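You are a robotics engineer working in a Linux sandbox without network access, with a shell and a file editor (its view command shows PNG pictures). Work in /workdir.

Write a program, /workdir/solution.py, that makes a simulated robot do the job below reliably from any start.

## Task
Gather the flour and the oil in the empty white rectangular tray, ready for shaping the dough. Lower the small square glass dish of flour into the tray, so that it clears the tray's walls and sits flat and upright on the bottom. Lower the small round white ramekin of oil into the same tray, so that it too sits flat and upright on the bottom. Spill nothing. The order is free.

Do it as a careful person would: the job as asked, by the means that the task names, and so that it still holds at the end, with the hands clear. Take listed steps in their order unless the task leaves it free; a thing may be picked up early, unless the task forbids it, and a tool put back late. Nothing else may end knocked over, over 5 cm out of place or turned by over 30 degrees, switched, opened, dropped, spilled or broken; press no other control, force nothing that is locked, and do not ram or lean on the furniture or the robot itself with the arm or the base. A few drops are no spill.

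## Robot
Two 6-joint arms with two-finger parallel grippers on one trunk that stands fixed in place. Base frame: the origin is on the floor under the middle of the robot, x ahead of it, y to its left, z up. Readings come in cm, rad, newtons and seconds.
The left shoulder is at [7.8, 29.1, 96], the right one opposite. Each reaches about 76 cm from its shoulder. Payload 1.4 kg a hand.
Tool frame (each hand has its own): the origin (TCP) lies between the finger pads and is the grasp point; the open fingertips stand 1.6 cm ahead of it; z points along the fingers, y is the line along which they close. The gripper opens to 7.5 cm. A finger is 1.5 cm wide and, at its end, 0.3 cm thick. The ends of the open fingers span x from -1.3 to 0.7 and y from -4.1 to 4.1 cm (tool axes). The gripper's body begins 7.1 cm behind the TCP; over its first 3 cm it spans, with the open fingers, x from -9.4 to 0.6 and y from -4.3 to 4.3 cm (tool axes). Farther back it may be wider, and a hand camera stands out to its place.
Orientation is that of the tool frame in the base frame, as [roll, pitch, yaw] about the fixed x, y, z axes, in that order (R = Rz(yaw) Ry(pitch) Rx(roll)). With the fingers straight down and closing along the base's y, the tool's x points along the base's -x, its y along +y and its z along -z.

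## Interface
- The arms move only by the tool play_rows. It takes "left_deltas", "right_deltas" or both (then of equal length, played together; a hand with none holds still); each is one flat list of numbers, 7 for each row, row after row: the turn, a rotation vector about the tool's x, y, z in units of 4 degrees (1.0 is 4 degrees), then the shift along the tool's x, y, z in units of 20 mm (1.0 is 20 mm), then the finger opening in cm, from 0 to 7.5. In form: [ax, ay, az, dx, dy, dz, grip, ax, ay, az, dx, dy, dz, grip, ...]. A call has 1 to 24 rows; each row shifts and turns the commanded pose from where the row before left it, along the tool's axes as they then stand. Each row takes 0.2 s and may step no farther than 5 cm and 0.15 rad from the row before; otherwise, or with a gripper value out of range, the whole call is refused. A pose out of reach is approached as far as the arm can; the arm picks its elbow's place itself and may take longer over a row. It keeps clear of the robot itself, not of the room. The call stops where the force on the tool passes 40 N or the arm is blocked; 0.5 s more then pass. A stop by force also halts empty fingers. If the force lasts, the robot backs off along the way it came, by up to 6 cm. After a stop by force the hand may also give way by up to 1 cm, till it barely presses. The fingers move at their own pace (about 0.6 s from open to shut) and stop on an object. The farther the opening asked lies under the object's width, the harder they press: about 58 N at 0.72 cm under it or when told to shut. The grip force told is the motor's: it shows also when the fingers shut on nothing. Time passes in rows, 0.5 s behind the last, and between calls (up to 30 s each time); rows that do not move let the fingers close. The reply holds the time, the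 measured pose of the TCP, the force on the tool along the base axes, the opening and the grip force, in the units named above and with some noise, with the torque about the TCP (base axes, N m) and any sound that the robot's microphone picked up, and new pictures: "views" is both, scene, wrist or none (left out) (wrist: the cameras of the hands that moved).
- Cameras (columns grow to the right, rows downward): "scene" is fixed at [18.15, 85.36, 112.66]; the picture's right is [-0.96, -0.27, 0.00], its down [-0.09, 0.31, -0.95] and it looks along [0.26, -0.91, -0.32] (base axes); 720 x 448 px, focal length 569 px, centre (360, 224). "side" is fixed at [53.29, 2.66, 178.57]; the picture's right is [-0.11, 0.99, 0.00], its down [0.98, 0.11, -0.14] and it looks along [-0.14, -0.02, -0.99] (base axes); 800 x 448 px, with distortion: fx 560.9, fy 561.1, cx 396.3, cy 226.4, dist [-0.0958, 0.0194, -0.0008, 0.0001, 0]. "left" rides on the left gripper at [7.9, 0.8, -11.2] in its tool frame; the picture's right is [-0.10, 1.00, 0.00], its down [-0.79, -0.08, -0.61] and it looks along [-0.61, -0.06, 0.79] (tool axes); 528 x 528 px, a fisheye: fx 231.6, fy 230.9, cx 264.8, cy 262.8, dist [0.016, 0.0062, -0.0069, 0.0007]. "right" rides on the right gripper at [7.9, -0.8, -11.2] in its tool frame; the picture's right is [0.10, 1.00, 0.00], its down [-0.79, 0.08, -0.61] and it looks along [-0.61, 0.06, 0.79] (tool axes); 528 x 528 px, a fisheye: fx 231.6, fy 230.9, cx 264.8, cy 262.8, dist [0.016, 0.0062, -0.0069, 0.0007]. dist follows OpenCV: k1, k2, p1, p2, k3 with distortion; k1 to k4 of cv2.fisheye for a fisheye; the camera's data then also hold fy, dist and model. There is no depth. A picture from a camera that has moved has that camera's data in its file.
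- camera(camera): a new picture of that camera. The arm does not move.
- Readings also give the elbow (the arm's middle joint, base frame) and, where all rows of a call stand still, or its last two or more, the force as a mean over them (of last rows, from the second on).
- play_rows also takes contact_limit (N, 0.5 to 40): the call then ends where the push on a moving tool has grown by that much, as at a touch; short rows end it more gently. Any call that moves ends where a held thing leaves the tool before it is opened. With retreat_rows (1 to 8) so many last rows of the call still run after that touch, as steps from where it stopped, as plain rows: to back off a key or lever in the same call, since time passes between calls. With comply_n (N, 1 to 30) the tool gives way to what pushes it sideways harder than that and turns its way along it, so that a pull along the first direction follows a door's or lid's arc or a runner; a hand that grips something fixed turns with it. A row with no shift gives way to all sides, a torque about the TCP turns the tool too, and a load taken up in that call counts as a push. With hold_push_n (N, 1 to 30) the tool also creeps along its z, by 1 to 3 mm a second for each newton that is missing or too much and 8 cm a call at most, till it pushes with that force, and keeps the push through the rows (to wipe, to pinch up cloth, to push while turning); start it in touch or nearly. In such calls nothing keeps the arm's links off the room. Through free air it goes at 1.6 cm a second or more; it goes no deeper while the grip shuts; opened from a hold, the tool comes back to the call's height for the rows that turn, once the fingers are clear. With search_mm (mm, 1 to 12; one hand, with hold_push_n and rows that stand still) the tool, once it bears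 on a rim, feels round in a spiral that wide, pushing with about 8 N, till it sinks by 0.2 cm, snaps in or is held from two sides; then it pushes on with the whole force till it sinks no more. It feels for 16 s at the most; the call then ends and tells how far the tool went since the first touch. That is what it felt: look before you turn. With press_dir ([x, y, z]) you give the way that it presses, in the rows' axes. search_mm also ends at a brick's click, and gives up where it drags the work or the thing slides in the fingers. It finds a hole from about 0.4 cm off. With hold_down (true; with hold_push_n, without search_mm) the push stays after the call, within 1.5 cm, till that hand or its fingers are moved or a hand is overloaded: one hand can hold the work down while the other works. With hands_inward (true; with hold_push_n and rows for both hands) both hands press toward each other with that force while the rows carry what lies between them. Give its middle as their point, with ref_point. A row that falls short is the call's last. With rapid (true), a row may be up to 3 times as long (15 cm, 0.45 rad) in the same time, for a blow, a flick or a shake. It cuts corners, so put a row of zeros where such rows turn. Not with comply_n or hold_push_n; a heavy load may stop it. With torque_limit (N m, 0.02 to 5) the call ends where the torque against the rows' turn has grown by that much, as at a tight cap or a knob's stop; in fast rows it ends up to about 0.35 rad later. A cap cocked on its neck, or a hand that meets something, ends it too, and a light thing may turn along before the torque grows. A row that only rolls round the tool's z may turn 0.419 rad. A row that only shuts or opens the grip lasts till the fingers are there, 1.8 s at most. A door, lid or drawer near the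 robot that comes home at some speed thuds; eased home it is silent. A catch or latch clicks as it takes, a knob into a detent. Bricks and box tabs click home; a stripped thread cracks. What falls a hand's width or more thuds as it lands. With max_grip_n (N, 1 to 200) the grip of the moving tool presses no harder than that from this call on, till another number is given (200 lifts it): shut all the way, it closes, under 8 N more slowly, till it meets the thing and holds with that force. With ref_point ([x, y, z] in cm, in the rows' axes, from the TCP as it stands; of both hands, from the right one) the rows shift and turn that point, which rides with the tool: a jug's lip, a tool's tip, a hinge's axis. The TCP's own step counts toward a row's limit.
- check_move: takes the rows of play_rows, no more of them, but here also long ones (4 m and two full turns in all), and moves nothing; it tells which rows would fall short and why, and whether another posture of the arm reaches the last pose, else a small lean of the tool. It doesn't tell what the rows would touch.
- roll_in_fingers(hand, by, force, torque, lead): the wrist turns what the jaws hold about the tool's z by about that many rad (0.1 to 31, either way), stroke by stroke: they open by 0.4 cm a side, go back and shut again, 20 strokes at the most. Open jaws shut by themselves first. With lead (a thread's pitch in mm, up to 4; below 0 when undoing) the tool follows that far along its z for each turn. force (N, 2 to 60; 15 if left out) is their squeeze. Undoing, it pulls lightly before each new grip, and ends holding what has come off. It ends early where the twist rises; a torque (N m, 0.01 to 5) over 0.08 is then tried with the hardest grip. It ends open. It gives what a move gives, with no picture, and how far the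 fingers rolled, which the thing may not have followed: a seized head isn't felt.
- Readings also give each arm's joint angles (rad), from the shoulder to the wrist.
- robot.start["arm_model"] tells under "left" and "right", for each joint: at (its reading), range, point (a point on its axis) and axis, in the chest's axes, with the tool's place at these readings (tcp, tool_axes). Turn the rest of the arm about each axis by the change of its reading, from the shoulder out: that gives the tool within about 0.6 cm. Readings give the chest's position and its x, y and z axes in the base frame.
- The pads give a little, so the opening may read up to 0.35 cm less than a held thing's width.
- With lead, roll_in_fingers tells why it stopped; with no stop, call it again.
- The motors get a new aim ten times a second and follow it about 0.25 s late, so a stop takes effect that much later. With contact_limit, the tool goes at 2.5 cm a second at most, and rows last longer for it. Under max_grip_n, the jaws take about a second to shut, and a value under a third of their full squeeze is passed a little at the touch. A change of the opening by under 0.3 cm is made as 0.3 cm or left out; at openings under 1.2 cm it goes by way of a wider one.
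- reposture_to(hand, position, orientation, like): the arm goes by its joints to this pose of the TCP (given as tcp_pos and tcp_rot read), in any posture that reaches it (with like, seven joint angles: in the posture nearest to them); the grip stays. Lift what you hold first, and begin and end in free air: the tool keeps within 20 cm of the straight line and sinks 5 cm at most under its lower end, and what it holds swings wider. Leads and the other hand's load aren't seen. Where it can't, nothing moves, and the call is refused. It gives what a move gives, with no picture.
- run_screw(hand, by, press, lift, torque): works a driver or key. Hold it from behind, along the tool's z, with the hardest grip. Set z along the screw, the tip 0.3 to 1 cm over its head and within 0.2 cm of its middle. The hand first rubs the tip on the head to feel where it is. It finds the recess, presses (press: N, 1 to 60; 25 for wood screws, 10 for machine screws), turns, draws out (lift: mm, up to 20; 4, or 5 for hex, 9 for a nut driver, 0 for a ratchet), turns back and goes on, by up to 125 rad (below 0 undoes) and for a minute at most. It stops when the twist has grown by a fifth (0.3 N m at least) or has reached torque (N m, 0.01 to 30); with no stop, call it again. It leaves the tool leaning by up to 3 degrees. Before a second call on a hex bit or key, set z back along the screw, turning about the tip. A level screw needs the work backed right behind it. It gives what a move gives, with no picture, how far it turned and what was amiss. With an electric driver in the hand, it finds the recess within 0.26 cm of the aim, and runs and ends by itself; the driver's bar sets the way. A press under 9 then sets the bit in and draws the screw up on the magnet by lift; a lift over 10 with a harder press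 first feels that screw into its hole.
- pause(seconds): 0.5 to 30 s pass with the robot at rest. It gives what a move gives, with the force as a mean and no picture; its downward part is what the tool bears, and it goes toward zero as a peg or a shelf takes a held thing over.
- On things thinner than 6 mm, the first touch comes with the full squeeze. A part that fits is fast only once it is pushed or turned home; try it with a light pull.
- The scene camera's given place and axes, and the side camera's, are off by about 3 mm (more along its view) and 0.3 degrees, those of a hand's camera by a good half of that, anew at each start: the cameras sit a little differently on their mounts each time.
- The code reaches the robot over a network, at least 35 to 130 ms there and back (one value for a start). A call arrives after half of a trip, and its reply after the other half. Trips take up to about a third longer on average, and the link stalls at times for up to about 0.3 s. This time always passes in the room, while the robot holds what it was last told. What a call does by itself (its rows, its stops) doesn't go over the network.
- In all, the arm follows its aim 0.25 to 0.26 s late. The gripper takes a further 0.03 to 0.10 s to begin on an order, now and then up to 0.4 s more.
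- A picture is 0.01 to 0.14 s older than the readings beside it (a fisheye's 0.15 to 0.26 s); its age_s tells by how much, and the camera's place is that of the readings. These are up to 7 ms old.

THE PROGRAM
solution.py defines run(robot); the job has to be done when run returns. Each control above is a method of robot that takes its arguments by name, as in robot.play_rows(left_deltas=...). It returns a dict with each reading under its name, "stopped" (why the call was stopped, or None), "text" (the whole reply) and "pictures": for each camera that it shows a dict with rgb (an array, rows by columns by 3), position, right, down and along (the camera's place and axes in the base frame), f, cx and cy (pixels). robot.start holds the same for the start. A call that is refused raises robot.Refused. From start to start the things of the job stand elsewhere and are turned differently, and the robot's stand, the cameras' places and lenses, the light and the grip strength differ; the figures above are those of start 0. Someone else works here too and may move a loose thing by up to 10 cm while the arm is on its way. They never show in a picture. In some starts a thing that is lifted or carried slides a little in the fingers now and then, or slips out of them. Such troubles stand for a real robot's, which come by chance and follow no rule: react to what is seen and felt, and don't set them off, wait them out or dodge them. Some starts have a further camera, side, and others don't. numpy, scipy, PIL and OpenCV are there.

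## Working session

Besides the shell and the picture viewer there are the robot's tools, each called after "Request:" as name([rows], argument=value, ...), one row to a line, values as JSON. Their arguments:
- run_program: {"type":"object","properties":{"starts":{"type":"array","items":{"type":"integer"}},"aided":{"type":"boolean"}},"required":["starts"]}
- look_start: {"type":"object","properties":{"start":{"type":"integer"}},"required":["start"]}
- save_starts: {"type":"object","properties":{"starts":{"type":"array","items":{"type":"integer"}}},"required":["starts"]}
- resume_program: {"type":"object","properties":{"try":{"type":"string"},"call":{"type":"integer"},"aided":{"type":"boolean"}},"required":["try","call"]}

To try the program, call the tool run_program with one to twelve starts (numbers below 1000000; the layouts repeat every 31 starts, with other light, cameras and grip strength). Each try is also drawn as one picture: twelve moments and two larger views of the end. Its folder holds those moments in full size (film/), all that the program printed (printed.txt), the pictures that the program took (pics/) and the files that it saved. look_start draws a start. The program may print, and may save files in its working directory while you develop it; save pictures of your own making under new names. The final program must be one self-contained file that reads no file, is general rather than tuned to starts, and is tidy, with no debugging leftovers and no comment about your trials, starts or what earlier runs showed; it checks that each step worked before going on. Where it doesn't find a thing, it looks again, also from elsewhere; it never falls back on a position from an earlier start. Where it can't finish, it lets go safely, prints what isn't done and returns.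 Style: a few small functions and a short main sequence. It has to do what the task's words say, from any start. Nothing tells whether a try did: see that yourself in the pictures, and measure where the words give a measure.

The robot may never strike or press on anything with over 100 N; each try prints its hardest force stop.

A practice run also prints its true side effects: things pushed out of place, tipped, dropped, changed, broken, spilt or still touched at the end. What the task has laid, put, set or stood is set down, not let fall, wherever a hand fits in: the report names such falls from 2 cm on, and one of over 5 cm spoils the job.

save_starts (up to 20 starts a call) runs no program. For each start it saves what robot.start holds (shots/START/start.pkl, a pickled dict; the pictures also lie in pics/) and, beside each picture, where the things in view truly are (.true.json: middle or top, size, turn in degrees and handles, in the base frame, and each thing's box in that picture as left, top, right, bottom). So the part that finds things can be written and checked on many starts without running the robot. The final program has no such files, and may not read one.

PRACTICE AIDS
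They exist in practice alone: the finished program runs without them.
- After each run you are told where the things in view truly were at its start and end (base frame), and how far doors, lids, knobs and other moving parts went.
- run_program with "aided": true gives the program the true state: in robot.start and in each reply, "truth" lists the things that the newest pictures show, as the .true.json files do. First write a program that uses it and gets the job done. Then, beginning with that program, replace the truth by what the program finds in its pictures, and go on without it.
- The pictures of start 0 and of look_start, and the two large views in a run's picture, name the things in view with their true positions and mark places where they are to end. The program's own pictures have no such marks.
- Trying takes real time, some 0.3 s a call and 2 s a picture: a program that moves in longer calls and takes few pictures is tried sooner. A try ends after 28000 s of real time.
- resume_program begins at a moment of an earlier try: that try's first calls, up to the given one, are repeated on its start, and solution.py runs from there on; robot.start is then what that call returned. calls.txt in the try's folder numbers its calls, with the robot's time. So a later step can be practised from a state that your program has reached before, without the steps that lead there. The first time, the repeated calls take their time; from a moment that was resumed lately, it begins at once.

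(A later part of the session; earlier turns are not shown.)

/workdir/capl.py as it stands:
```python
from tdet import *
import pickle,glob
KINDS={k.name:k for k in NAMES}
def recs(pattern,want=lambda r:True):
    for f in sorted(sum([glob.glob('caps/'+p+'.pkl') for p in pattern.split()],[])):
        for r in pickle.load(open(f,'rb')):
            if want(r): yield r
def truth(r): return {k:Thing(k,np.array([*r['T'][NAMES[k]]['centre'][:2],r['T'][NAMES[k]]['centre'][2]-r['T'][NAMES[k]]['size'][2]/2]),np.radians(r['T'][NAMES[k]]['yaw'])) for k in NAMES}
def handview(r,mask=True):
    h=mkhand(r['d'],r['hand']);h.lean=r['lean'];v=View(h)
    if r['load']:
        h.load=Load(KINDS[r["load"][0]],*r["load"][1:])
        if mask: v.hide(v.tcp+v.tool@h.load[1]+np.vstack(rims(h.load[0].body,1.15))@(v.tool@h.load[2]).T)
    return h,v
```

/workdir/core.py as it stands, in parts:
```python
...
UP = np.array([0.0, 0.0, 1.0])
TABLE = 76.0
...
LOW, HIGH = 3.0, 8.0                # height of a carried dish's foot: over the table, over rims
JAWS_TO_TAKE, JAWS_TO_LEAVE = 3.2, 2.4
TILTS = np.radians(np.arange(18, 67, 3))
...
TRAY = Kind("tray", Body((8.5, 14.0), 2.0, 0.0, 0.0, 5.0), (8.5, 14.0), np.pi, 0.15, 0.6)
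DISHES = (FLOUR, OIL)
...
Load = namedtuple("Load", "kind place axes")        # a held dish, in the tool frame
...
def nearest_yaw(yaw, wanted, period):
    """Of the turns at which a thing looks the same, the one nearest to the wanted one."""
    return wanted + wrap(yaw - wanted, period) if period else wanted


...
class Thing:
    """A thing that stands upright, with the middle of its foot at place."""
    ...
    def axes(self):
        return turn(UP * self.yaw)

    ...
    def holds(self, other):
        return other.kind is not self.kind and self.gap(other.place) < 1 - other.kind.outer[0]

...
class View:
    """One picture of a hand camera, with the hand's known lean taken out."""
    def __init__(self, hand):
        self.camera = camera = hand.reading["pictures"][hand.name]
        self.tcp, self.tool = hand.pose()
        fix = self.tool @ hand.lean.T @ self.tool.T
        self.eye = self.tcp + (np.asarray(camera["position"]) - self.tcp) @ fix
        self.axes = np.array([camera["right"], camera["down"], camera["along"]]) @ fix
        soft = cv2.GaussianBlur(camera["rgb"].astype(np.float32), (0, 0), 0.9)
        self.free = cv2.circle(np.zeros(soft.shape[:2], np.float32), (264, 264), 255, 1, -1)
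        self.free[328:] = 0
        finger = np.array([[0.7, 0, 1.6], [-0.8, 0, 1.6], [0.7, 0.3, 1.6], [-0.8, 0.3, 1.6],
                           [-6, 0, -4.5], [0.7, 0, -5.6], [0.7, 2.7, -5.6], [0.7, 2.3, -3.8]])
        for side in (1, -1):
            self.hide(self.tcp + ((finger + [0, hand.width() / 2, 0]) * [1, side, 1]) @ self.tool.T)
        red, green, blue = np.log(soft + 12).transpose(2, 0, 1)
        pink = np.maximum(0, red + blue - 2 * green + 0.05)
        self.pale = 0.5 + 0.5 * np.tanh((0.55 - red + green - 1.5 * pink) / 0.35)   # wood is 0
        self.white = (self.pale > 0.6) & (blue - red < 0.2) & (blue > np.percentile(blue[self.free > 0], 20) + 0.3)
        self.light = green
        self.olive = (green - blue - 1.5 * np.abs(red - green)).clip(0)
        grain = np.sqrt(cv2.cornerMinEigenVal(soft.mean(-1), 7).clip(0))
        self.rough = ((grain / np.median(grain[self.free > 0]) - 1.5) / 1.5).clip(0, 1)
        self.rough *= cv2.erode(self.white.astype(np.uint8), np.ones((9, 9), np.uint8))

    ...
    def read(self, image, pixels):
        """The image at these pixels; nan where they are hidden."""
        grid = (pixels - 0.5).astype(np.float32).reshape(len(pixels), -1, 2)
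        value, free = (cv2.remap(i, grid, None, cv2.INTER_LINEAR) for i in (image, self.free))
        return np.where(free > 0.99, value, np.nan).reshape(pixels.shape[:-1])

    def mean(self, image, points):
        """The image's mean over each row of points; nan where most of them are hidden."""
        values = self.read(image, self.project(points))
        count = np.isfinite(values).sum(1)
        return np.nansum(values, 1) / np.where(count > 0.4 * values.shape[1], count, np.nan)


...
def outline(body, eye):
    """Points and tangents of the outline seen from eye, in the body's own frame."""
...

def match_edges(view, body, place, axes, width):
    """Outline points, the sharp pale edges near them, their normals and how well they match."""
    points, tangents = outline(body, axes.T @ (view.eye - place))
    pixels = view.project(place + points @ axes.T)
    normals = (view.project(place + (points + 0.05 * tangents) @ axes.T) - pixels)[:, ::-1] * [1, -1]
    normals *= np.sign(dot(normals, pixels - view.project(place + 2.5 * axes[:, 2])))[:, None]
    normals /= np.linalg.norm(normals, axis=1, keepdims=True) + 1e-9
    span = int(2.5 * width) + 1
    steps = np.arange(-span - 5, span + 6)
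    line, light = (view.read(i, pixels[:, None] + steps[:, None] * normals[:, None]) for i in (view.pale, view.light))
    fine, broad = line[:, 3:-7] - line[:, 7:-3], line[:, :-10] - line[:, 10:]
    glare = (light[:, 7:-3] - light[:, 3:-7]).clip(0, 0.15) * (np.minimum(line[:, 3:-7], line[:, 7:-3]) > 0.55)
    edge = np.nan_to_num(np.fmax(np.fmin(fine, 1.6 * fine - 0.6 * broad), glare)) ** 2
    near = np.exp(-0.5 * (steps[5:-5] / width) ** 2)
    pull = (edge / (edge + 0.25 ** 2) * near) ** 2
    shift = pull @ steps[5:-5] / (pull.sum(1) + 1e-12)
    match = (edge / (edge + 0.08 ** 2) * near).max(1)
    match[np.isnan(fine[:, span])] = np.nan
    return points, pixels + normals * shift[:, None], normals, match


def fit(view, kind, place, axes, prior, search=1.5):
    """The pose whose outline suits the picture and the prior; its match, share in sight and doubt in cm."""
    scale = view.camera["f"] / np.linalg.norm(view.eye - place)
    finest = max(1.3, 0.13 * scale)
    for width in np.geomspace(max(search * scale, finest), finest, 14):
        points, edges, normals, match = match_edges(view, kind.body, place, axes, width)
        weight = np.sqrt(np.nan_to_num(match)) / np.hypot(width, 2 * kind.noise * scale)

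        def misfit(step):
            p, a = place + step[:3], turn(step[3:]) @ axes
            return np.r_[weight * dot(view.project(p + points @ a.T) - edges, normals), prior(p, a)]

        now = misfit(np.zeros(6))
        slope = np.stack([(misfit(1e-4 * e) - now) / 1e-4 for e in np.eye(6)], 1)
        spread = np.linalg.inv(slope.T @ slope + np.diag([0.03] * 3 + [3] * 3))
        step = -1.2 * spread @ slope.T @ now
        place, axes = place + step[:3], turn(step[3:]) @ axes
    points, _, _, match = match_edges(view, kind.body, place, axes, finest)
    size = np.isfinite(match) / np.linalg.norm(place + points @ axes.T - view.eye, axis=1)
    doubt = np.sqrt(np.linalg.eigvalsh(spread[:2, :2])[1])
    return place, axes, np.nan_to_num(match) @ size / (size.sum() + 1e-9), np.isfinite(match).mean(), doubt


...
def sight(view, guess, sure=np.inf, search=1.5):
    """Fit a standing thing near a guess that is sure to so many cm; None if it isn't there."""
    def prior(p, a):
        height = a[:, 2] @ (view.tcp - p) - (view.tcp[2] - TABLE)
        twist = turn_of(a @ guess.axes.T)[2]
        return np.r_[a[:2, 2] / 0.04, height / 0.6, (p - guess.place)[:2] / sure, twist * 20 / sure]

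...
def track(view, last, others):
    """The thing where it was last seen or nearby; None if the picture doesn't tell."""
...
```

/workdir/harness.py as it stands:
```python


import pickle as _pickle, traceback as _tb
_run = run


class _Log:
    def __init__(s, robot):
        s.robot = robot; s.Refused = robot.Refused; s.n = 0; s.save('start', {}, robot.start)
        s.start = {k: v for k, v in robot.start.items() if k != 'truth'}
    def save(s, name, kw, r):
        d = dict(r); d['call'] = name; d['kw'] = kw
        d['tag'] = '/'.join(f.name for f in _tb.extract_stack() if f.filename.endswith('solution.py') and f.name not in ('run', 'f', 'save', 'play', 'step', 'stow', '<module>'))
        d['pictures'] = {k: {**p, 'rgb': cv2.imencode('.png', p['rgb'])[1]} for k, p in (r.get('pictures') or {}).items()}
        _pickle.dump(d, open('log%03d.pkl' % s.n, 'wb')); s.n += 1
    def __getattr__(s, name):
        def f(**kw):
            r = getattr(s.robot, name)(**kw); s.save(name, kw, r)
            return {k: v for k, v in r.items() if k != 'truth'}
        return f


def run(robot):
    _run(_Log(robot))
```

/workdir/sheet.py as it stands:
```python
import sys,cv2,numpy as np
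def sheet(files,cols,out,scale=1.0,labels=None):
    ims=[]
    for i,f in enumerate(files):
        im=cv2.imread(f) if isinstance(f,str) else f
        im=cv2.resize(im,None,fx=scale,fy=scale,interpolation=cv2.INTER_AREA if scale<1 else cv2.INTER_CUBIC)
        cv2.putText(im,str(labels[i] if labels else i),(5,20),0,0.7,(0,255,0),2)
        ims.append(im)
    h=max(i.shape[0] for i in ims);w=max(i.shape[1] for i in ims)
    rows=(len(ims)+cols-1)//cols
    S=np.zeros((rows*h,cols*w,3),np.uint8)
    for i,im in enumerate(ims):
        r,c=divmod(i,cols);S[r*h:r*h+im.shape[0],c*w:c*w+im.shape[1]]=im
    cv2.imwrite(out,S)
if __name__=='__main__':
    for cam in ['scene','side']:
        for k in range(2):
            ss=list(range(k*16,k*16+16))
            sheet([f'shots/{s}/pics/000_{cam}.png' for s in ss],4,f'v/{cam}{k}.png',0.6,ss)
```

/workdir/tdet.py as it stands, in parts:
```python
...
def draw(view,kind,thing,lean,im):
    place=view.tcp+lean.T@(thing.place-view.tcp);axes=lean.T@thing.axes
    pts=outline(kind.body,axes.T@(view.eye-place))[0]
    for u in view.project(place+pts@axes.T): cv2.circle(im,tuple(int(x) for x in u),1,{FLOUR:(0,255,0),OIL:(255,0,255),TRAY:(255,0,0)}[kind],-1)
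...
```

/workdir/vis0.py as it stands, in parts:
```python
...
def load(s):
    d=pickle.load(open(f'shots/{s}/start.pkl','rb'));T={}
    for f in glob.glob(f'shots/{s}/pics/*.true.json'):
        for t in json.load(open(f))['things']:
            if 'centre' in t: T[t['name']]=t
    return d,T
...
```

```bash
cd /workdir && cat replay.py; cat t13.py; cat vis0.py | head -60; python replay.py 011_start14 0 34 2>&1 | tail -40
```

```text
"""replay a logged run with the run's own solution (or core) and draw each fit"""
import sys,types,traceback
from vis0 import *
from sheet import sheet
np.set_printoptions(precision=1,suppress=True,linewidth=220)
run=sys.argv[1];a=int(sys.argv[2]) if len(sys.argv)>2 else 0;b=int(sys.argv[3]) if len(sys.argv)>3 else 999
src=open(f'runs/{run}/solution.py').read().split('import pickle as _pickle')[0]
M=types.ModuleType('m');sys.modules['m']=M;exec(compile(src,'sol','exec'),M.__dict__)
L=list(logs(run));NAMES={'flour dish':'flour tub','ramekin':'oil dish','tray':'dough tray'}
class End(BaseException):pass
class Robot:
    Refused=type('Refused',(Exception,),{})
    def __init__(s): s.start=L[0];s.n=0
    def __getattr__(s,name):
        def f(**kw):
            s.n+=1
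            if s.n>=len(L) or s.n>b: raise End
            return L[s.n]
        return f
rb=Robot();ims={};truth={}
fit0=M.fit
def fit(view,kind,place,axes,prior,*r,**k):
    out=fit0(view,kind,place,axes,prior,*r,**k)
    if rb.n>=a:
        for d in L[:rb.n+1]:
            for t in d.get('truth') or []:
                if 'centre' in t: truth[t['name']]=t
        who=[f.name for f in traceback.extract_stack() if f.filename=='sol']
        im=ims.setdefault(rb.n,view.camera['rgb'][:340,:,::-1].copy());p,A,m,seen=out[:4]
        t=truth.get(NAMES[kind.name]);inhand='check_load' in who
        lean=np.eye(3) if inhand else M.turn(np.cross(A[:,2],M.UP));q=view.tcp+lean@(p-view.tcp)
        e=(q+A[:,2]*(t['size'][2]/2 if inhand else 0)-t['centre']) if t else np.zeros(3)
        if not inhand: e[2]=q[2]-76
        if not('detect' in who and m<.55):
            print(rb.n,'/'.join(who[-3:]),kind.name[0],'m%.2f s%.2f'%(m,seen),'err',e,'tilt',np.degrees(A[:2,2]),'yaw%.0f'%(np.degrees(M.wrap(np.arctan2(A[1,0],A[0,0])-np.radians(t['yaw']),kind.period)) if kind.period and t else 0))
            pts=M.outline(kind.body,A.T@(view.eye-p))[0]
            for u in view.project(p+pts@A.T): cv2.circle(im,tuple(int(x) for x in u),1,{'f':(0,255,0),'r':(255,0,255),'t':(255,0,0)}[kind.name[0]],-1)
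    return out
M.fit=fit
try: M.run(rb)
except End: pass
except Exception as e: print('EXC',repr(e))
if ims: sheet(list(ims.values()),min(4,len(ims)),'v/a.png',0.9,list(ims))
"""follow the tray through each captured run with the current tracker"""
from capl import *
prev=None;out=[]
for r in recs(sys.argv[1],lambda r:r['kind']=='tray'):
    h,v=handview(r);T=truth(r)
    if not prev or prev['run']!=r['run'] or r['who']=='approach': last=Thing(TRAY,*r['things']['tray'])
    prev=r;f=track(v,last,[])
    if f: last=replace(f.thing,yaw=nearest_yaw(f.thing.yaw,last.yaw,np.pi))
    e=last.distance(T[TRAY]);gap=T[TRAY].gap(v.tcp)
    if e>2+.08*max(gap,0) or (not f and gap<-1): print(r['run'],r['n'],r['who'],'h%.0f gap%.0f e%.1f'%(v.eye[2]-76,gap,e),f and 'm%.2f s%.2f d%.1f'%(f.match,f.seen,f.doubt))
import numpy as np,cv2,pickle,json,glob
from scipy.spatial.transform import Rotation as Rot
def project(c,P):
    X=(P-c['position'])@np.array([c['right'],c['down'],c['along']]).T
    x,y,z=X[...,0],X[...,1],X[...,2];k=c.get('dist',np.zeros(5))
    if c.get('model')=='fisheye':
        rho=np.hypot(x,y)+1e-9;t=np.arctan2(rho,z);s=t*np.polyval([*k[::-1],1],t*t)/rho
        u,v=x*s,y*s
    else:
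        x,y=x/z,y/z;r=x*x+y*y;s=1+k[0]*r+k[1]*r*r+k[4]*r**3
        u=x*s+2*k[2]*x*y+k[3]*(r+2*x*x);v=y*s+k[2]*(r+2*y*y)+2*k[3]*x*y
    return np.stack([c['cx']+c['f']*u,c['cy']+c.get('fy',c['f'])*v],-1)
def load(s):
    d=pickle.load(open(f'shots/{s}/start.pkl','rb'));T={}
    for f in glob.glob(f'shots/{s}/pics/*.true.json'):
        for t in json.load(open(f))['things']:
            if 'centre' in t: T[t['name']]=t
    return d,T
def rz(a): return Rot.from_euler('z',a).as_matrix()
def logs(run,pics=True):
    for f in sorted(glob.glob(f'runs/{run}/log*.pkl')):
        d=pickle.load(open(f,'rb'));d['n']=int(f[-7:-4])
        if pics:
            for p in d['pictures'].values(): p['rgb']=cv2.imdecode(p['rgb'],1)
        yield d
6 detect/<genexpr>/sight t m0.96 s0.73 err [2.1 0.8 0.2] tilt [-1.8 -0. ] yaw-2
6 detect/<genexpr>/sight f m0.94 s1.00 err [ 1.6 -0.7  0.3] tilt [-1.3 -0.8] yaw-4
6 detect/<genexpr>/sight f m0.76 s1.00 err [19.7 -5.1 -0.2] tilt [2.1 0.4] yaw6
6 detect/<genexpr>/sight r m0.70 s1.00 err [-13.9   2.4   1.1] tilt [-2.7 -3.8] yaw0
6 detect/<genexpr>/sight r m0.83 s1.00 err [ 2.  -0.5  0.1] tilt [-1.4 -0.2] yaw0
8 relocate/track/sight t m0.86 s0.22 err [1.7 2.2 0.3] tilt [ 1.3 -0.7] yaw0
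8 detect/<genexpr>/sight t m0.90 s0.24 err [ 2.5 -2.9 -0.1] tilt [-0.1  0.5] yaw86
8 detect/<genexpr>/sight t m0.64 s0.26 err [1.8 0.6 0. ] tilt [ 0.4 -0.5] yaw11
8 relocate/track/sight f m0.77 s1.00 err [0.9 0.7 0.5] tilt [-0.5 -0.9] yaw-4
8 detect/<genexpr>/sight f m0.77 s1.00 err [1.  0.8 0.4] tilt [-0.5 -0.9] yaw-3
8 detect/<genexpr>/sight f m0.75 s0.98 err [16.4 -5.   0.1] tilt [-0.6 -0. ] yaw-7
8 detect/<genexpr>/sight f m0.73 s0.49 err [-10.9  13.3   0. ] tilt [ 0.1 -0.5] yaw39
8 detect/<genexpr>/sight f m0.74 s1.00 err [1.  1.  0.4] tilt [-0.4 -0.8] yaw-2
10 relocate/track/sight f m0.64 s1.00 err [0.5 1.1 0.6] tilt [-0.1 -1.2] yaw-5
10 detect/<genexpr>/sight f m0.60 s1.00 err [0.5 0.8 0.6] tilt [-0.1 -1.4] yaw1
10 detect/<genexpr>/sight f m0.65 s0.81 err [16.5 -4.9  0.2] tilt [-1.  -0.1] yaw-14
10 detect/<genexpr>/sight f m0.64 s1.00 err [0.5 1.2 0.5] tilt [-0.1 -1. ] yaw-6
10 detect/<genexpr>/sight f m0.90 s0.37 err [-10.7  16.3  -0.1] tilt [-0.1  0.4] yaw-26
14 relocate/track/sight f m0.67 s0.91 err [0.5 1.  0.3] tilt [ 0.  -0.5] yaw-4
14 detect/<genexpr>/sight f m0.55 s1.00 err [ 5.5 12.7 -0. ] tilt [0.4 0.3] yaw29
14 detect/<genexpr>/sight f m0.67 s0.91 err [0.5 1.  0.2] tilt [ 0.1 -0.6] yaw-1
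20 carry_low/check_load/<genexpr> f m0.62 s0.84 err [-0.2  0.6  1.5] tilt [ 0.2 -1.4] yaw-1
20 carry_low/check_load/<genexpr> f m0.54 s0.84 err [0.6 0.8 0.7] tilt [-0.3  2.5] yaw-2
20 relocate/track/sight t m0.95 s0.19 err [1.8 3.2 0.2] tilt [ 0.4 -0.7] yaw1
20 detect/<genexpr>/sight t m0.79 s0.41 err [11.4 15.3 -0. ] tilt [-0.2  0.4] yaw-63
20 detect/<genexpr>/sight t m0.79 s0.41 err [11.4 15.3 -0. ] tilt [-0.2  0.4] yaw-63
20 detect/<genexpr>/sight t m0.93 s0.19 err [ 3.  -3.3  0. ] tilt [ 0.1 -0.4] yaw-89
20 detect/<genexpr>/sight t m0.85 s0.23 err [2.7 6.9 0. ] tilt [ 0.  -0.1] yaw45
22 carry_over/check_load/<genexpr> f m0.68 s0.81 err [0.5 0.8 1.4] tilt [-0.4 -0.7] yaw-2
22 carry_over/check_load/<genexpr> f m0.67 s0.81 err [0.5 0.8 1.3] tilt [-0.4 -0.7] yaw-2
22 relocate/track/sight t m0.96 s0.16 err [1.8 3.  0.1] tilt [ 0.1 -0.2] yaw1
22 detect/<genexpr>/sight t m0.94 s0.16 err [ 2.2 -3.1 -0. ] tilt [-0.1  0.1] yaw84
22 detect/<genexpr>/sight t m0.78 s0.17 err [ 1.8  0.3 -0.1] tilt [-0.1  0.2] yaw15
22 detect/<genexpr>/sight t m0.62 s0.29 err [ 4.5  9.2 -0.1] tilt [-0.2  0.7] yaw27
27 carry_over/check_load/<genexpr> f m0.46 s0.84 err [-0.2  1.7  1.7] tilt [-3.3  1.2] yaw-2
27 carry_over/check_load/<genexpr> f m0.45 s0.84 err [-0.2  1.7  1.7] tilt [-3.3  1.2] yaw-2
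27 relocate/track/sight t m0.65 s0.56 err [1.8 3.  1.3] tilt [1.4 0.7] yaw-2
27 detect/<genexpr>/sight t m0.64 s0.56 err [1.7 3.  1.3] tilt [1.2 0.8] yaw-3
27 detect/<genexpr>/sight t m0.58 s0.47 err [ 4.1 -4.5  0. ] tilt [-0.2 -0.1] yaw87
27 detect/<genexpr>/sight t m0.58 s0.47 err [ 3.9 -4.4  0.1] tilt [-0.2  0. ] yaw86
```

View /workdir/v/a.png

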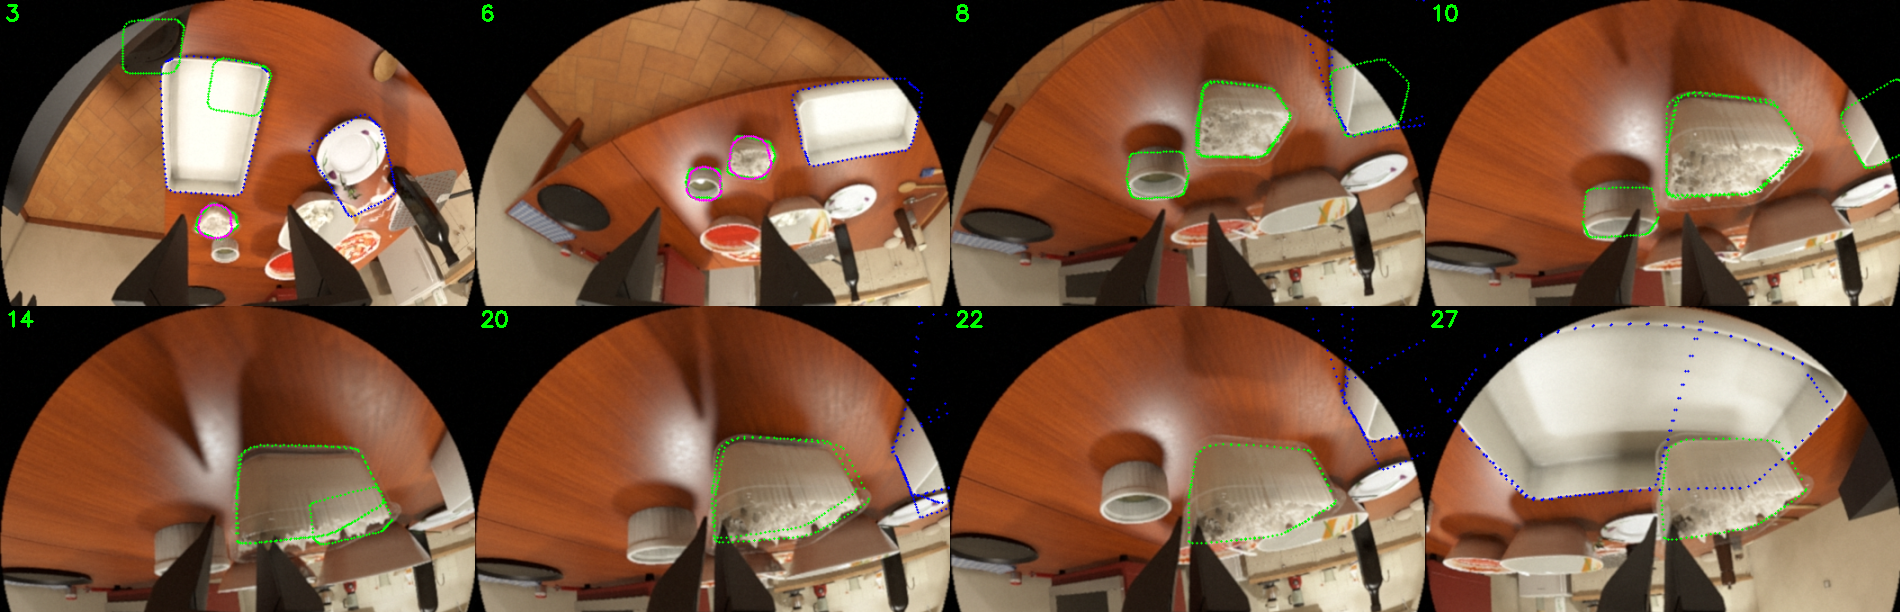

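```bash
cd /workdir && cat capl.py cap.py tc.py; export OMP_NUM_THREADS=1 OPENBLAS_NUM_THREADS=1; (python cap.py '011*' >/dev/null 2>&1 &  python cap.py '012*' > /dev/null 2>&1; wait); ls caps | wc -l
```

```text
from tdet import *
import pickle,glob
KINDS={k.name:k for k in NAMES}
def recs(pattern,want=lambda r:True):
    for f in sorted(sum([glob.glob('caps/'+p+'.pkl') for p in pattern.split()],[])):
        for r in pickle.load(open(f,'rb')):
            if want(r): yield r
def truth(r): return {k:Thing(k,np.array([*r['T'][NAMES[k]]['centre'][:2],r['T'][NAMES[k]]['centre'][2]-r['T'][NAMES[k]]['size'][2]/2]),np.radians(r['T'][NAMES[k]]['yaw'])) for k in NAMES}
def handview(r,mask=True):
    h=mkhand(r['d'],r['hand']);h.lean=r['lean'];v=View(h)
    if r['load']:
        h.load=Load(KINDS[r["load"][0]],*r["load"][1:])
        if mask: v.hide(v.tcp+v.tool@h.load[1]+np.vstack(rims(h.load[0].body,1.15))@(v.tool@h.load[2]).T)
    return h,v
"""replay runs and capture the state at each relocate / check_load"""
import sys,types,traceback,copy,os
from vis0 import *
NAMES={'flour dish':'flour tub','ramekin':'oil dish','tray':'dough tray'}
class End(BaseException):pass
def capture(run):
    src=open(f'runs/{run}/solution.py').read().split('import pickle as _pickle')[0]
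    M=types.ModuleType('m');sys.modules['m']=M;exec(compile(src,'sol','exec'),M.__dict__)
    L=list(logs(run));out=[]
    class Robot:
        Refused=type('Refused',(Exception,),{})
        def __init__(s): s.start=L[0];s.n=0
        def __getattr__(s,name):
            def f(**kw):
                s.n+=1
                if s.n>=len(L): raise End
                return L[s.n]
            return f
    rb=Robot();old=M.Job.relocate
    def relocate(job,view,kind,*a,**k):
        T={}
        for d in L[:rb.n+1]:
            for t in d.get('truth') or []:
                if 'centre' in t and t['name'] in NAMES.values(): T[t['name']]=t
        h=job.hand;d=L[rb.n]
        rec=dict(run=run,n=rb.n,kind=kind.name,hand=h.name,lean=h.lean.copy(),load=h.load and (h.load[0].name,h.load[1].copy(),h.load[2].copy()),T=T,taken=getattr(h,"taken",None) and (h.taken[0].name,h.taken[1].copy(),h.taken[2].copy()),
                 things={k.name:(t.place.copy(),t.yaw) for k,t in job.things.items()},who=traceback.extract_stack()[-2].name,
                 d={k:v for k,v in d.items() if k not in('truth','text')})
        r=old(job,view,kind,*a,**k);rec['after']={k.name:(t.place.copy(),t.yaw) for k,t in job.things.items()};out.append(rec);return r
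    M.Job.relocate=relocate;M.print=lambda *a:None
    try: M.run(rb)
    except End: pass
    return out
if __name__=='__main__':
    os.makedirs('caps',exist_ok=True)
    for run in sorted(sum([glob.glob('runs/'+p) for p in sys.argv[1:]],[])):
        run=run[5:]
        if not os.path.exists(f'caps/{run}.pkl'):
            o=capture(run);pickle.dump(o,open(f'caps/{run}.pkl','wb'));print(run,len(o))
from capl import *
ims=[];lab=[]
for spec in sys.argv[1:]:
    run,a,b=spec.split(',')
    for r in recs(run,lambda r:int(a)<=r['n']<=int(b)):
        K=KINDS[r['kind']];h,v=handview(r);T=truth(r);last=Thing(K,*r['things'][K.name]);oth=[Thing(KINDS[k],*x) for k,x in r['things'].items() if k!=K.name]
        near=sight(v,last,2,2);f=track(v,last,oth)
        s=lambda f:'m%.2f s%.2f d%.2f err%s yaw%.0f'%(f.match,f.seen,f.doubt,(f.thing.place-T[K].place),np.degrees(wrap(f.thing.yaw-T[K].yaw,K.period or 1e-9))) if f else None
        print(run[4:],r['n'],r['who'],K.name[0],'last',(last.place-T[K].place)[:2],'near',s(near),'| track','=' if f and near and f.match==near.match else s(f))
        im=v.camera['rgb'][:,:,::-1].copy();im[v.free==0]=im[v.free==0]*.7
        if f or near: draw(v,K,(f or near).thing,(f or near).lean,im)
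        ims.append(im[:340]);lab.append(f"{run[9:]} {r['n']}")
sheet(ims[-12:],4,'v/a.png',0.9,lab[-12:])
42
```

```bash
cd /workdir && cat tdet.py; cat > t14.py <<'E'
"""tray fit at the last look over the tray, against the truth relative to the held dish"""
from capl import *
rows=[];ims=[];lab=[]
R=list(recs(sys.argv[1],lambda r:r['kind']=='tray' and r['who']=='carry_over'))
for i,r in enumerate(R):
    h,v=handview(r);T=truth(r)
    if not T[TRAY].holds(T[h.load.kind]):continue
    last=Thing(TRAY,*r['things']['tray']);f=track(v,last,[])
    d=v.tcp+v.tool@h.load.place
    def rel(p,t):return ((p-t.place)@t.axes)
    if not f: print(r['run'],r['n'],'none');continue
    t=replace(f.thing,yaw=nearest_yaw(f.thing.yaw,T[TRAY].yaw,np.pi));d2=v.tcp+f.lean@(d-v.tcp)
    e=rel(T[h.load.kind].place,T[TRAY])-rel(d2,t)
    tilt=np.degrees(np.arccos(-v.tool[2,2]));ah=v.tool[:,2]*[1,1,0];ah/=np.linalg.norm(ah);ew=T[TRAY].axes@e
    rows.append([*e,ew@ah,ew@np.cross(UP,ah),tilt,f.match,f.doubt,f.seen])
    if abs(e[0])>1.2 or abs(e[1])>1.2:
        print(r['run'],r['n'],h.load.kind.name[0],r['hand'][0],'e',e,'ahead%.1f side%.1f t%.0f m%.2f d%.2f s%.2f'%tuple(rows[-1][3:]),'eye h%.1f'%(v.eye[2]-76))
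        im=v.camera['rgb'][:,:,::-1].copy();im[v.free==0]=im[v.free==0]*.7;draw(v,TRAY,f.thing,f.lean,im);ims.append(im[:340]);lab.append(f"{r['run']} {r['n']}")
rows=np.array(rows);np.set_printoptions(precision=2);print(len(rows),'mean',rows.mean(0),'sd',rows.std(0))
if ims: sheet(ims[-12:],min(3,len(ims)),'v/a.png',1.2,lab[-12:])
E
export OMP_NUM_THREADS=1 OPENBLAS_NUM_THREADS=1; python t14.py '009* 010* 011* 012*'
```

```text
import core,time,sys
from core import *
from vis0 import logs,load
from sheet import sheet
np.set_printoptions(precision=1,suppress=True,linewidth=200)
NAMES={FLOUR:'flour tub',OIL:'oil dish',TRAY:'dough tray'}
class R: pass
def mkhand(d,name):
    r=R();r.start=d;return Hand(r,name)
def draw(view,kind,thing,lean,im):
    place=view.tcp+lean.T@(thing.place-view.tcp);axes=lean.T@thing.axes
    pts=outline(kind.body,axes.T@(view.eye-place))[0]
    for u in view.project(place+pts@axes.T): cv2.circle(im,tuple(int(x) for x in u),1,{FLOUR:(0,255,0),OIL:(255,0,255),TRAY:(255,0,0)}[kind],-1)
if __name__=='__main__':
  for run in['005_start0','005_start4','005_start6','005_start10','006_start0','006_start3','006_start6']:
    T={}
    for d in logs(run):
        for t in d.get('truth') or []:
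            if 'centre' in t:T[t['name']]=t
        if not('survey' in d.get('tag','') or d.get('tag')=='look'):continue
        for n in d['pictures']:
            if n not in BASES: continue
            h=mkhand(d,n);v=View(h);out=[]
            for k in NAMES:
                t0=time.time();f=detect(v,k,v.tcp+12*v.axes[2],45);t=T[NAMES[k]]
                out.append('%s q%.2f o%.2f e%.1f'%(k.name[0],quality(f),f.oil,np.linalg.norm((f.thing.place-t['centre'])[:2])) if f else k.name[0]+' none')
            if quality(f)>.6:
                h.learn_lean(f);c=contents(View(h),f.thing);out+=['IN %s %s'%(k.name[0],(x.place-T[NAMES[k]]['centre'])[:2]) for k,x in c.items()]
            print(run[4:],d['n'],' | '.join(out),'%.1fs'%(time.time()-t0))
011_start12 26 f l e [-0.3 -1.2  0.1] ahead1.1 side-0.6 t35 m1.02 d0.89 s0.33 eye h18.5
011_start14 27 f r e [ 2.5 -0.7 -1. ] ahead2.3 side-1.2 t41 m0.68 d0.29 s0.56 eye h17.4
011_start18 88 r r e [ 0.4 -1.5 -0.3] ahead1.3 side1.0 t33 m0.90 d1.45 s0.39 eye h18.2
012_start21 65 r r e [ 0.7  1.5 -1.2] ahead1.3 side1.1 t36 m0.90 d0.44 s0.40 eye h17.9
012_start21 67 r r e [ 0.6  1.5 -1.2] ahead1.2 side1.1 t35 m0.86 d0.36 s0.42 eye h16.9
012_start24 27 f l e [-1.6  0.  -0.1] ahead1.5 side-0.4 t41 m0.93 d0.57 s0.33 eye h17.0
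31 mean [ 0.06 -0.06 -0.36  0.36  0.18 33.28  0.94  0.39  0.48] sd [0.61 0.7  0.43 0.64 0.54 5.46 0.08 0.33 0.13]
```

View /workdir/v/a.png

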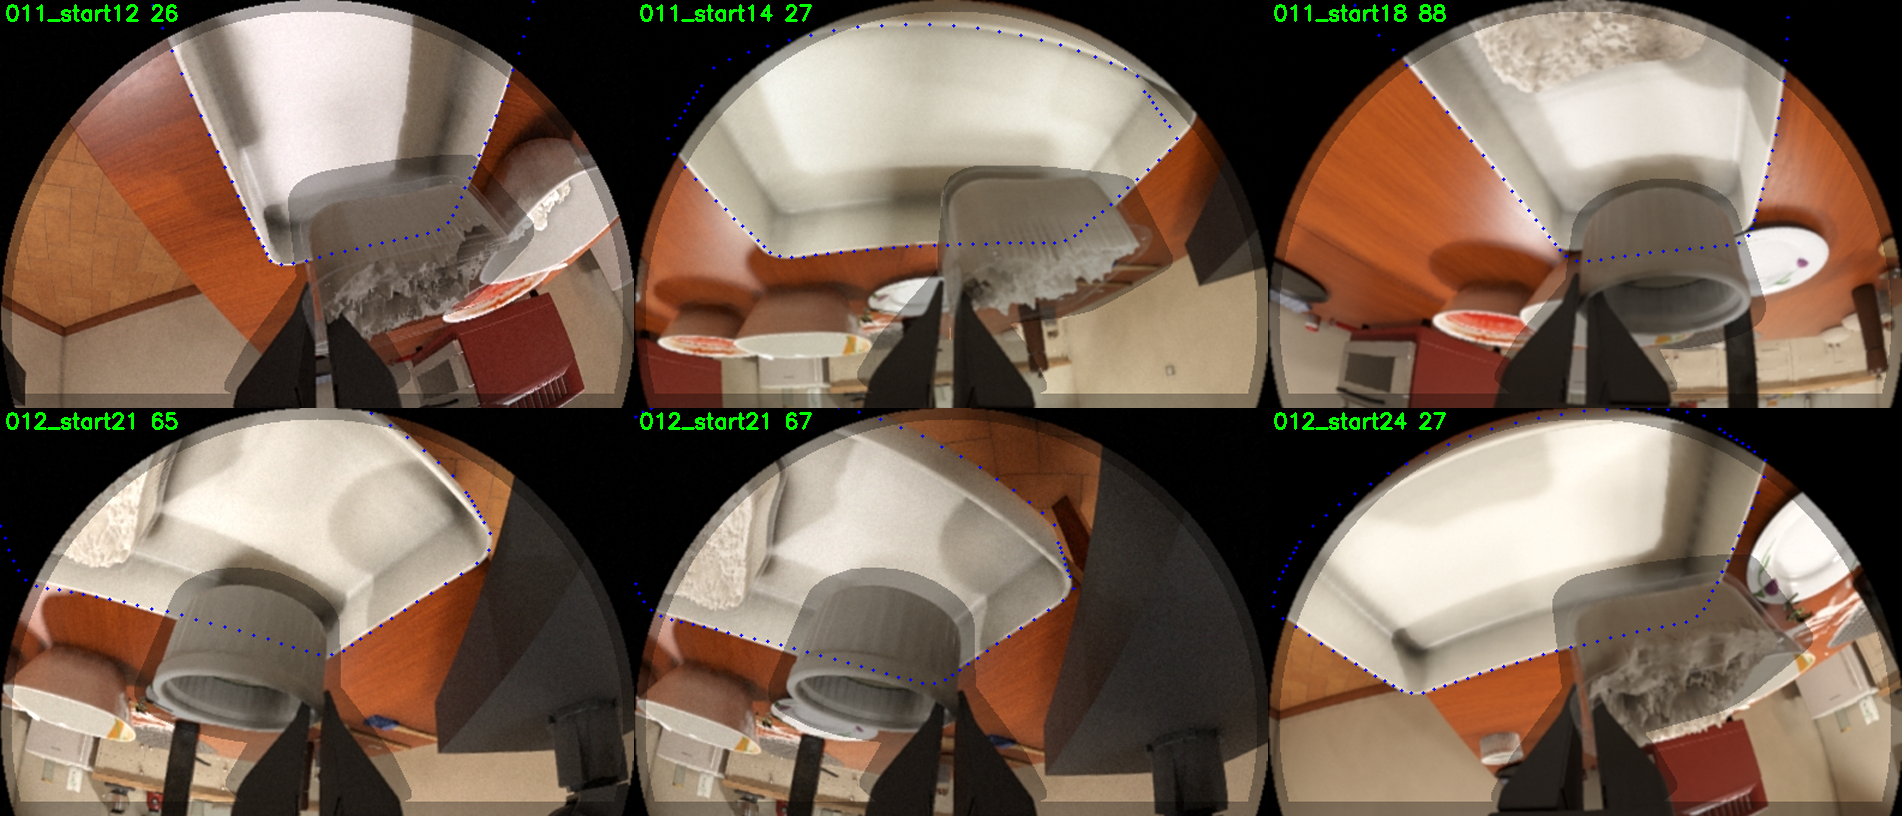

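```bash
cd /workdir && cp core.py core_v4.py && python - <<'E'
s=open('core.py').read()
s=s.replace("""def match_edges(view, body, place, axes, width):
    \"\"\"Outline points, the sharp pale edges near them, their normals and how well they match.\"\"\"
    points, tangents = outline(body, axes.T @ (view.eye - place))""","""def match_edges(view, kind, place, axes, width):
    \"\"\"Outline points, the sharp pale edges near them, their normals and how well they match.\"\"\"
    points, tangents = outline(kind.body, axes.T @ (view.eye - place))""")
s=s.replace("np.fmin(fine, 1.6 * fine - 0.6 * broad), glare)) ** 2","np.fmin(fine, 1.6 * fine - 0.6 * broad), glare * (kind in DISHES))) ** 2")
s=s.replace("match_edges(view, kind.body, place","match_edges(view, kind, place")
open('core.py','w').write(s)
E
export OMP_NUM_THREADS=1 OPENBLAS_NUM_THREADS=1; python t14.py '009* 010* 011* 012*'; cat t8.py t8s.py
```

```text
011_start12 26 f l e [-0.3 -1.2  0.1] ahead1.1 side-0.6 t35 m1.02 d0.89 s0.33 eye h18.5
011_start14 27 f r e [ 1.4 -0.5 -0.9] ahead1.2 side-0.8 t41 m0.95 d0.41 s0.34 eye h17.4
012_start21 65 r r e [ 0.8  1.5 -1.2] ahead1.3 side1.1 t36 m0.90 d0.44 s0.40 eye h17.9
012_start21 67 r r e [ 0.6  1.5 -1.2] ahead1.2 side1.1 t35 m0.86 d0.36 s0.42 eye h16.9
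012_start24 27 f l e [-1.6  0.  -0.1] ahead1.5 side-0.4 t41 m0.93 d0.57 s0.33 eye h17.0
31 mean [ 0.05  0.04 -0.35  0.27  0.12 33.28  0.93  0.38  0.47] sd [0.49 0.64 0.42 0.57 0.49 5.46 0.08 0.28 0.13]
from capl import *
rng=np.random.default_rng(0);rows=[]
R=list(recs(sys.argv[1]));seen=set()
for i,r in enumerate(R):
    h,v=handview(r);T=truth(r);K=KINDS[r['kind']]
    key=(r['run'],K.name,tuple(np.round(v.tcp/3)),bool(r['load']))
    if key in seen: continue
    seen.add(key)
    final=r['who'].startswith('carry') and (i+1==len(R) or not R[i+1]['who'].startswith('carry') or R[i+1]['run']!=r['run']) and T[TRAY].gap(v.tcp)<1
    def err(f):
        p=v.tcp*[1,1,0];return np.linalg.norm(((p-f.thing.place)@replace(f.thing,yaw=nearest_yaw(f.thing.yaw,T[K].yaw,K.period)).axes-(p-T[K].place)@T[K].axes)[:2]),f.thing.distance(T[K])
    for d in(1,3,6,10):
        g=Thing(K,T[K].place+d*level(np.array(rng.uniform(0,7))),T[K].yaw+rng.normal()*.02*d)
        f=track(v,g,[T[k] for k in T if k is not K])
        rows.append(dict(run=r['run'],n=r['n'],kind=K.name,who=r['who'].split('_')[0],final=final,h=v.eye[2]-76,gap=T[K].gap(v.tcp),d=d,f=f and (f.match,f.seen,f.doubt,*err(f),f.thing.distance(g),f.oil,f.rough,np.degrees(np.linalg.norm(turn_of(f.lean))))))
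pickle.dump(rows,open('t8_%s.pkl'%sys.argv[1][:3],'wb'))
import pickle,glob,numpy as np
rows=sum([pickle.load(open(f,'rb')) for f in glob.glob('t8_*.pkl')],[])
for kind in('tray','flour dish','ramekin'):
  for who in('approach','take','carry','final'):
    R=[r for r in rows if r['kind']==kind and ('final' if r['final'] else r['who'])==who]
    if R: print(kind,who,len(R)//4,' '.join('d%d: none %d bad %d |'%(d,sum(not r['f'] for r in R if r['d']==d),sum(min(r['f'][3:5])>(1.5 if kind!='tray' or who=='final' else 1.5+.12*r['gap']) for r in R if r['d']==d and r['f'])) for d in(1,3,6,10)))
for r in sorted([r for r in rows if r['f'] and min(r['f'][3:5])>1.5+.12*max(r['gap'],0)],key=lambda r:-min(r['f'][3:5]))[:22]: print(r['run'],r['n'],r['kind'],r['who'],r['d'],'h%.0f gap%.0f'%(r['h'],r['gap']),'m%.2f s%.2f d%.2f e%.1f c%.1f moved%.1f o%.2f r%.2f lean%.0f'%r['f'])

for kind in('tray','flour dish','ramekin'):
    A=np.array([r['f'] for r in rows if r['kind']==kind and r['d']==1 and r['f']])
    print(kind,*['%s %s'%(n,np.nanpercentile(A[:,i],[0,5,50,95,100]).round(2).tolist()) for n,i in(('m',0),('oil',6),('rough',7),('lean',8))])
```

```bash
cd /workdir && export OMP_NUM_THREADS=1 OPENBLAS_NUM_THREADS=1; cat > t15.py <<'E'
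from capl import *
import core,inspect
R=[r for r in recs('008* 009* 010* 011* 012*',lambda r:r['kind']=='tray' and r['who']=='carry_over' and r['load'])]
D=[]
for r in R:
    T=truth(r)
    if T[TRAY].holds(T[KINDS[r['load'][0]]]): D.append((r,*handview(r),T))
src=inspect.getsource(core.sight)
np.set_printoptions(precision=2)
print('sag',np.array([(v.tcp+v.tool@h.load.place-T[h.load.kind].place)[2] for r,h,v,T in D]))
for off,sd,tl in[(0,.6,.04),(0.5,.6,.04),(1,.6,.04),(0.5,1.2,.04),(0,.3,.04),(0.5,.3,.04),(.5,.6,.02),(0,.6,.02),(0,.6,.08)]:
    exec(src.replace('height / 0.6',f'(height+{off}) / {sd}').replace('/ 0.04',f'/ {tl}'),core.__dict__);rows=[]
    for r,h,v,T in D:
        f=core.sight(v,Thing(TRAY,*r['things']['tray']),2.0,2.0)
        if not f or f.match<.6: continue
        d=v.tcp+v.tool@h.load.place
        def rel(p,t):return ((p-t.place)@t.axes)
        t=replace(f.thing,yaw=nearest_yaw(f.thing.yaw,T[TRAY].yaw,np.pi));d2=v.tcp+f.lean@(d-v.tcp)
        e=rel(T[h.load.kind].place,T[TRAY])-rel(d2,t);ah=v.tool[:,2]*[1,1,0];ah/=np.linalg.norm(ah);ew=T[TRAY].axes@e
        rows.append([*e,ew@ah,ew@np.cross(UP,ah)])
    rows=np.array(rows);print(off,sd,tl,len(rows),'mean',rows.mean(0),'rms',np.sqrt((rows**2).mean(0)),'max',abs(rows).max(0))
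E
python t15.py
```

```text
sag [ 0.5   1.22  0.56  0.95  2.34  1.42  0.46  1.76  1.73  0.49  1.22  0.45 -0.11  0.85  0.38  0.48  0.31  0.94  0.03  1.82  1.8   0.88  0.37  1.28 -0.13  0.16  0.49  0.26  0.35  0.31  2.4 ]
0 0.6 0.04 31 mean [ 0.05 -0.03 -0.35  0.34  0.15] rms [0.49 0.69 0.55 0.66 0.53] max [1.57 1.59 1.2  1.52 1.09]
0.5 0.6 0.04 31 mean [ 0.04 -0.02 -0.22  0.23  0.11] rms [0.45 0.57 0.45 0.58 0.44] max [1.41 1.74 0.95 1.46 1.  ]
1 0.6 0.04 31 mean [ 0.02  0.   -0.1   0.12  0.07] rms [0.41 0.5  0.39 0.53 0.37] max [1.3  1.6  0.88 1.32 0.97]
0.5 1.2 0.04 31 mean [ 0.03 -0.05 -0.21  0.22  0.1 ] rms [0.45 0.51 0.42 0.55 0.39] max [1.5  1.59 0.87 1.45 0.89]
0 0.3 0.04 30 mean [ 0.05  0.   -0.51  0.41  0.25] rms [0.49 0.91 0.73 0.79 0.67] max [1.6  2.05 1.72 1.67 1.5 ]
0.5 0.3 0.04 29 mean [-0.    0.06 -0.21  0.22  0.17] rms [0.36 0.65 0.48 0.55 0.49] max [1.04 1.55 1.12 1.24 1.02]
0.5 0.6 0.02 31 mean [ 0.02 -0.04 -0.22  0.24  0.11] rms [0.49 0.55 0.44 0.61 0.41] max [1.72 1.74 0.92 1.65 0.95]
0 0.6 0.02 31 mean [ 0.04 -0.03 -0.31  0.31  0.13] rms [0.52 0.61 0.51 0.66 0.46] max [1.79 1.57 1.15 1.73 0.91]
0 0.6 0.08 31 mean [ 0.08 -0.02 -0.38  0.33  0.17] rms [0.49 0.77 0.58 0.67 0.62] max [1.35 1.9  1.28 1.41 1.45]
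```

```bash
cd /workdir && python - <<'E'
s=open('core.py').read()
s=s.replace("""        fix = self.tool @ hand.lean.T @ self.tool.T
""","""        self.height = self.tcp[2] - TABLE - (SAG if hand.load else 0.0)
        fix = self.tool @ hand.lean.T @ self.tool.T
""")
s=s.replace("(view.tcp - p) - (view.tcp[2] - TABLE)","(view.tcp - p) - view.height")
s=s.replace("JAWS_TO_TAKE, JAWS_TO_LEAVE =","SAG = 0.8                           # how far a loaded hand hangs below its reading\nJAWS_TO_TAKE, JAWS_TO_LEAVE =")
open('core.py','w').write(s)
s=open('capl.py').read()
s=s.replace("""h.lean=r['lean'];v=View(h)
    if r['load']:
        h.load=Load(KINDS[r["load"][0]],*r["load"][1:])
""","""h.lean=r['lean']
    if r['load']: h.load=Load(KINDS[r["load"][0]],*r["load"][1:])
    v=View(h)
    if r['load']:
""")
open('capl.py','w').write(s)
E
export OMP_NUM_THREADS=1 OPENBLAS_NUM_THREADS=1; python t14.py '009* 010* 011* 012*'; rm -f t8_*.pkl; (python t8.py '011*' & python t8.py '012*'; wait); python t8s.py
```

```text
011_start14 27 f r e [ 1.4 -0.5 -0.9] ahead1.2 side-0.8 t41 m0.96 d0.43 s0.34 eye h17.4
012_start24 27 f l e [-1.3  0.2  0. ] ahead1.2 side-0.5 t41 m0.93 d0.56 s0.33 eye h17.0
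31 mean [ 0.03  0.08 -0.15  0.09  0.05 33.28  0.93  0.38  0.47] sd [0.43 0.45 0.38 0.51 0.35 5.46 0.09 0.28 0.13]
tray approach 37 d1: none 14 bad 0 | d3: none 14 bad 0 | d6: none 18 bad 0 | d10: none 20 bad 2 |
tray carry 91 d1: none 56 bad 4 | d3: none 55 bad 5 | d6: none 62 bad 3 | d10: none 67 bad 2 |
tray final 28 d1: none 0 bad 5 | d3: none 0 bad 6 | d6: none 1 bad 7 | d10: none 1 bad 6 |
flour dish approach 14 d1: none 0 bad 0 | d3: none 0 bad 0 | d6: none 0 bad 0 | d10: none 0 bad 1 |
flour dish take 28 d1: none 0 bad 0 | d3: none 0 bad 0 | d6: none 1 bad 0 | d10: none 1 bad 2 |
ramekin approach 23 d1: none 0 bad 0 | d3: none 0 bad 0 | d6: none 0 bad 0 | d10: none 0 bad 0 |
ramekin take 46 d1: none 1 bad 0 | d3: none 1 bad 0 | d6: none 4 bad 1 | d10: none 7 bad 0 |
012_start25 15 flour dish take 10 h10 gap-2 m0.69 s1.00 d0.95 e25.6 c23.1 moved14.0 onan r0.59 lean0
012_start23 6 flour dish approach 10 h24 gap0 m0.82 s0.49 d0.72 e13.3 c12.7 moved3.0 o0.14 r0.40 lean1
012_start23 12 flour dish take 10 h11 gap-1 m0.50 s0.67 d0.78 e8.8 c8.8 moved2.7 onan rnan lean0
011_start12 26 tray carry 10 h19 gap-2 m0.77 s0.21 d0.81 e8.3 c8.4 moved2.1 onan rnan lean0
012_start20 65 tray approach 10 h20 gap29 m0.68 s0.26 d1.54 e7.3 c8.2 moved3.9 onan rnan lean5
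011_start14 8 tray approach 10 h20 gap16 m0.91 s0.26 d1.01 e6.9 c7.1 moved2.9 onan rnan lean2
011_start18 88 tray carry 6 h18 gap-5 m0.82 s0.40 d1.89 e5.2 c5.4 moved2.4 o0.00 r0.03 lean1
011_start12 26 tray carry 6 h19 gap-2 m0.96 s0.35 d1.54 e5.1 c4.9 moved3.7 o0.00 r0.02 lean0
012_start19 62 tray carry 6 h12 gap18 m0.70 s0.41 d0.80 e7.2 c4.7 moved5.0 onan rnan lean2
012_start26 57 tray carry 3 h12 gap7 m0.74 s0.64 d0.92 e4.3 c3.6 moved1.8 onan r0.68 lean1
012_start26 55 tray carry 1 h12 gap13 m0.74 s0.65 d0.84 e3.5 c3.5 moved2.7 onan r0.64 lean1
012_start26 59 tray carry 3 h16 gap7 m0.66 s0.67 d0.77 e3.4 c3.5 moved1.6 onan r0.80 lean3
011_start15 91 tray carry 6 h17 gap-3 m0.95 s0.44 d0.36 e3.1 c3.1 moved2.9 o0.00 r0.39 lean2
011_start15 91 tray carry 10 h17 gap-3 m0.91 s0.44 d0.40 e2.9 c2.9 moved11.0 o0.01 r0.39 lean2
011_start15 93 tray carry 6 h16 gap-1 m0.98 s0.40 d0.32 e3.0 c2.9 moved3.5 o-0.00 r0.27 lean1
011_start15 93 tray carry 3 h16 gap-1 m0.95 s0.40 d0.34 e3.0 c2.7 moved4.3 o0.00 r0.29 lean1
011_start15 93 tray carry 10 h16 gap-1 m0.95 s0.40 d0.34 e3.0 c2.7 moved9.3 o0.00 r0.29 lean1
011_start15 93 tray carry 1 h16 gap-1 m0.99 s0.40 d0.34 e3.0 c2.7 moved1.8 o0.00 r0.30 lean0
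011_start15 91 tray carry 1 h17 gap-3 m0.93 s0.43 d0.38 e2.7 c2.7 moved3.7 o0.00 r0.42 lean2
011_start15 91 tray carry 3 h17 gap-3 m0.93 s0.43 d0.36 e2.6 c2.7 moved4.5 o0.00 r0.42 lean1
011_start14 27 tray carry 6 h17 gap-6 m0.93 s0.33 d0.39 e2.3 c2.3 moved3.9 o0.00 r0.01 lean0
011_start14 27 tray carry 1 h17 gap-6 m0.93 s0.33 d0.39 e2.3 c2.3 moved1.7 o0.00 r0.01 lean0
tray m [0.66, 0.72, 0.91, 1.02, 1.02] oil [-0.01, -0.0, 0.0, 0.0, 0.01] rough [0.0, 0.0, 0.36, 0.95, 0.99] lean [0.18, 0.25, 0.98, 2.14, 4.99]
flour dish m [0.58, 0.62, 0.73, 0.84, 0.89] oil [-0.0, -0.0, 0.0, 0.0, 0.01] rough [0.71, 0.74, 0.93, 0.99, 1.0] lean [0.09, 0.18, 0.49, 1.16, 1.2]
ramekin m [0.76, 0.89, 0.97, 1.01, 1.01] oil [0.05, 0.09, 0.16, 0.24, 0.25] rough [0.12, 0.17, 0.36, 0.6, 0.66] lean [0.02, 0.14, 0.82, 2.8, 4.51]
```

```bash
cd /workdir && cat core.py harness.py > solution.py && python -c "import solution"
```

```text
(no output)
```

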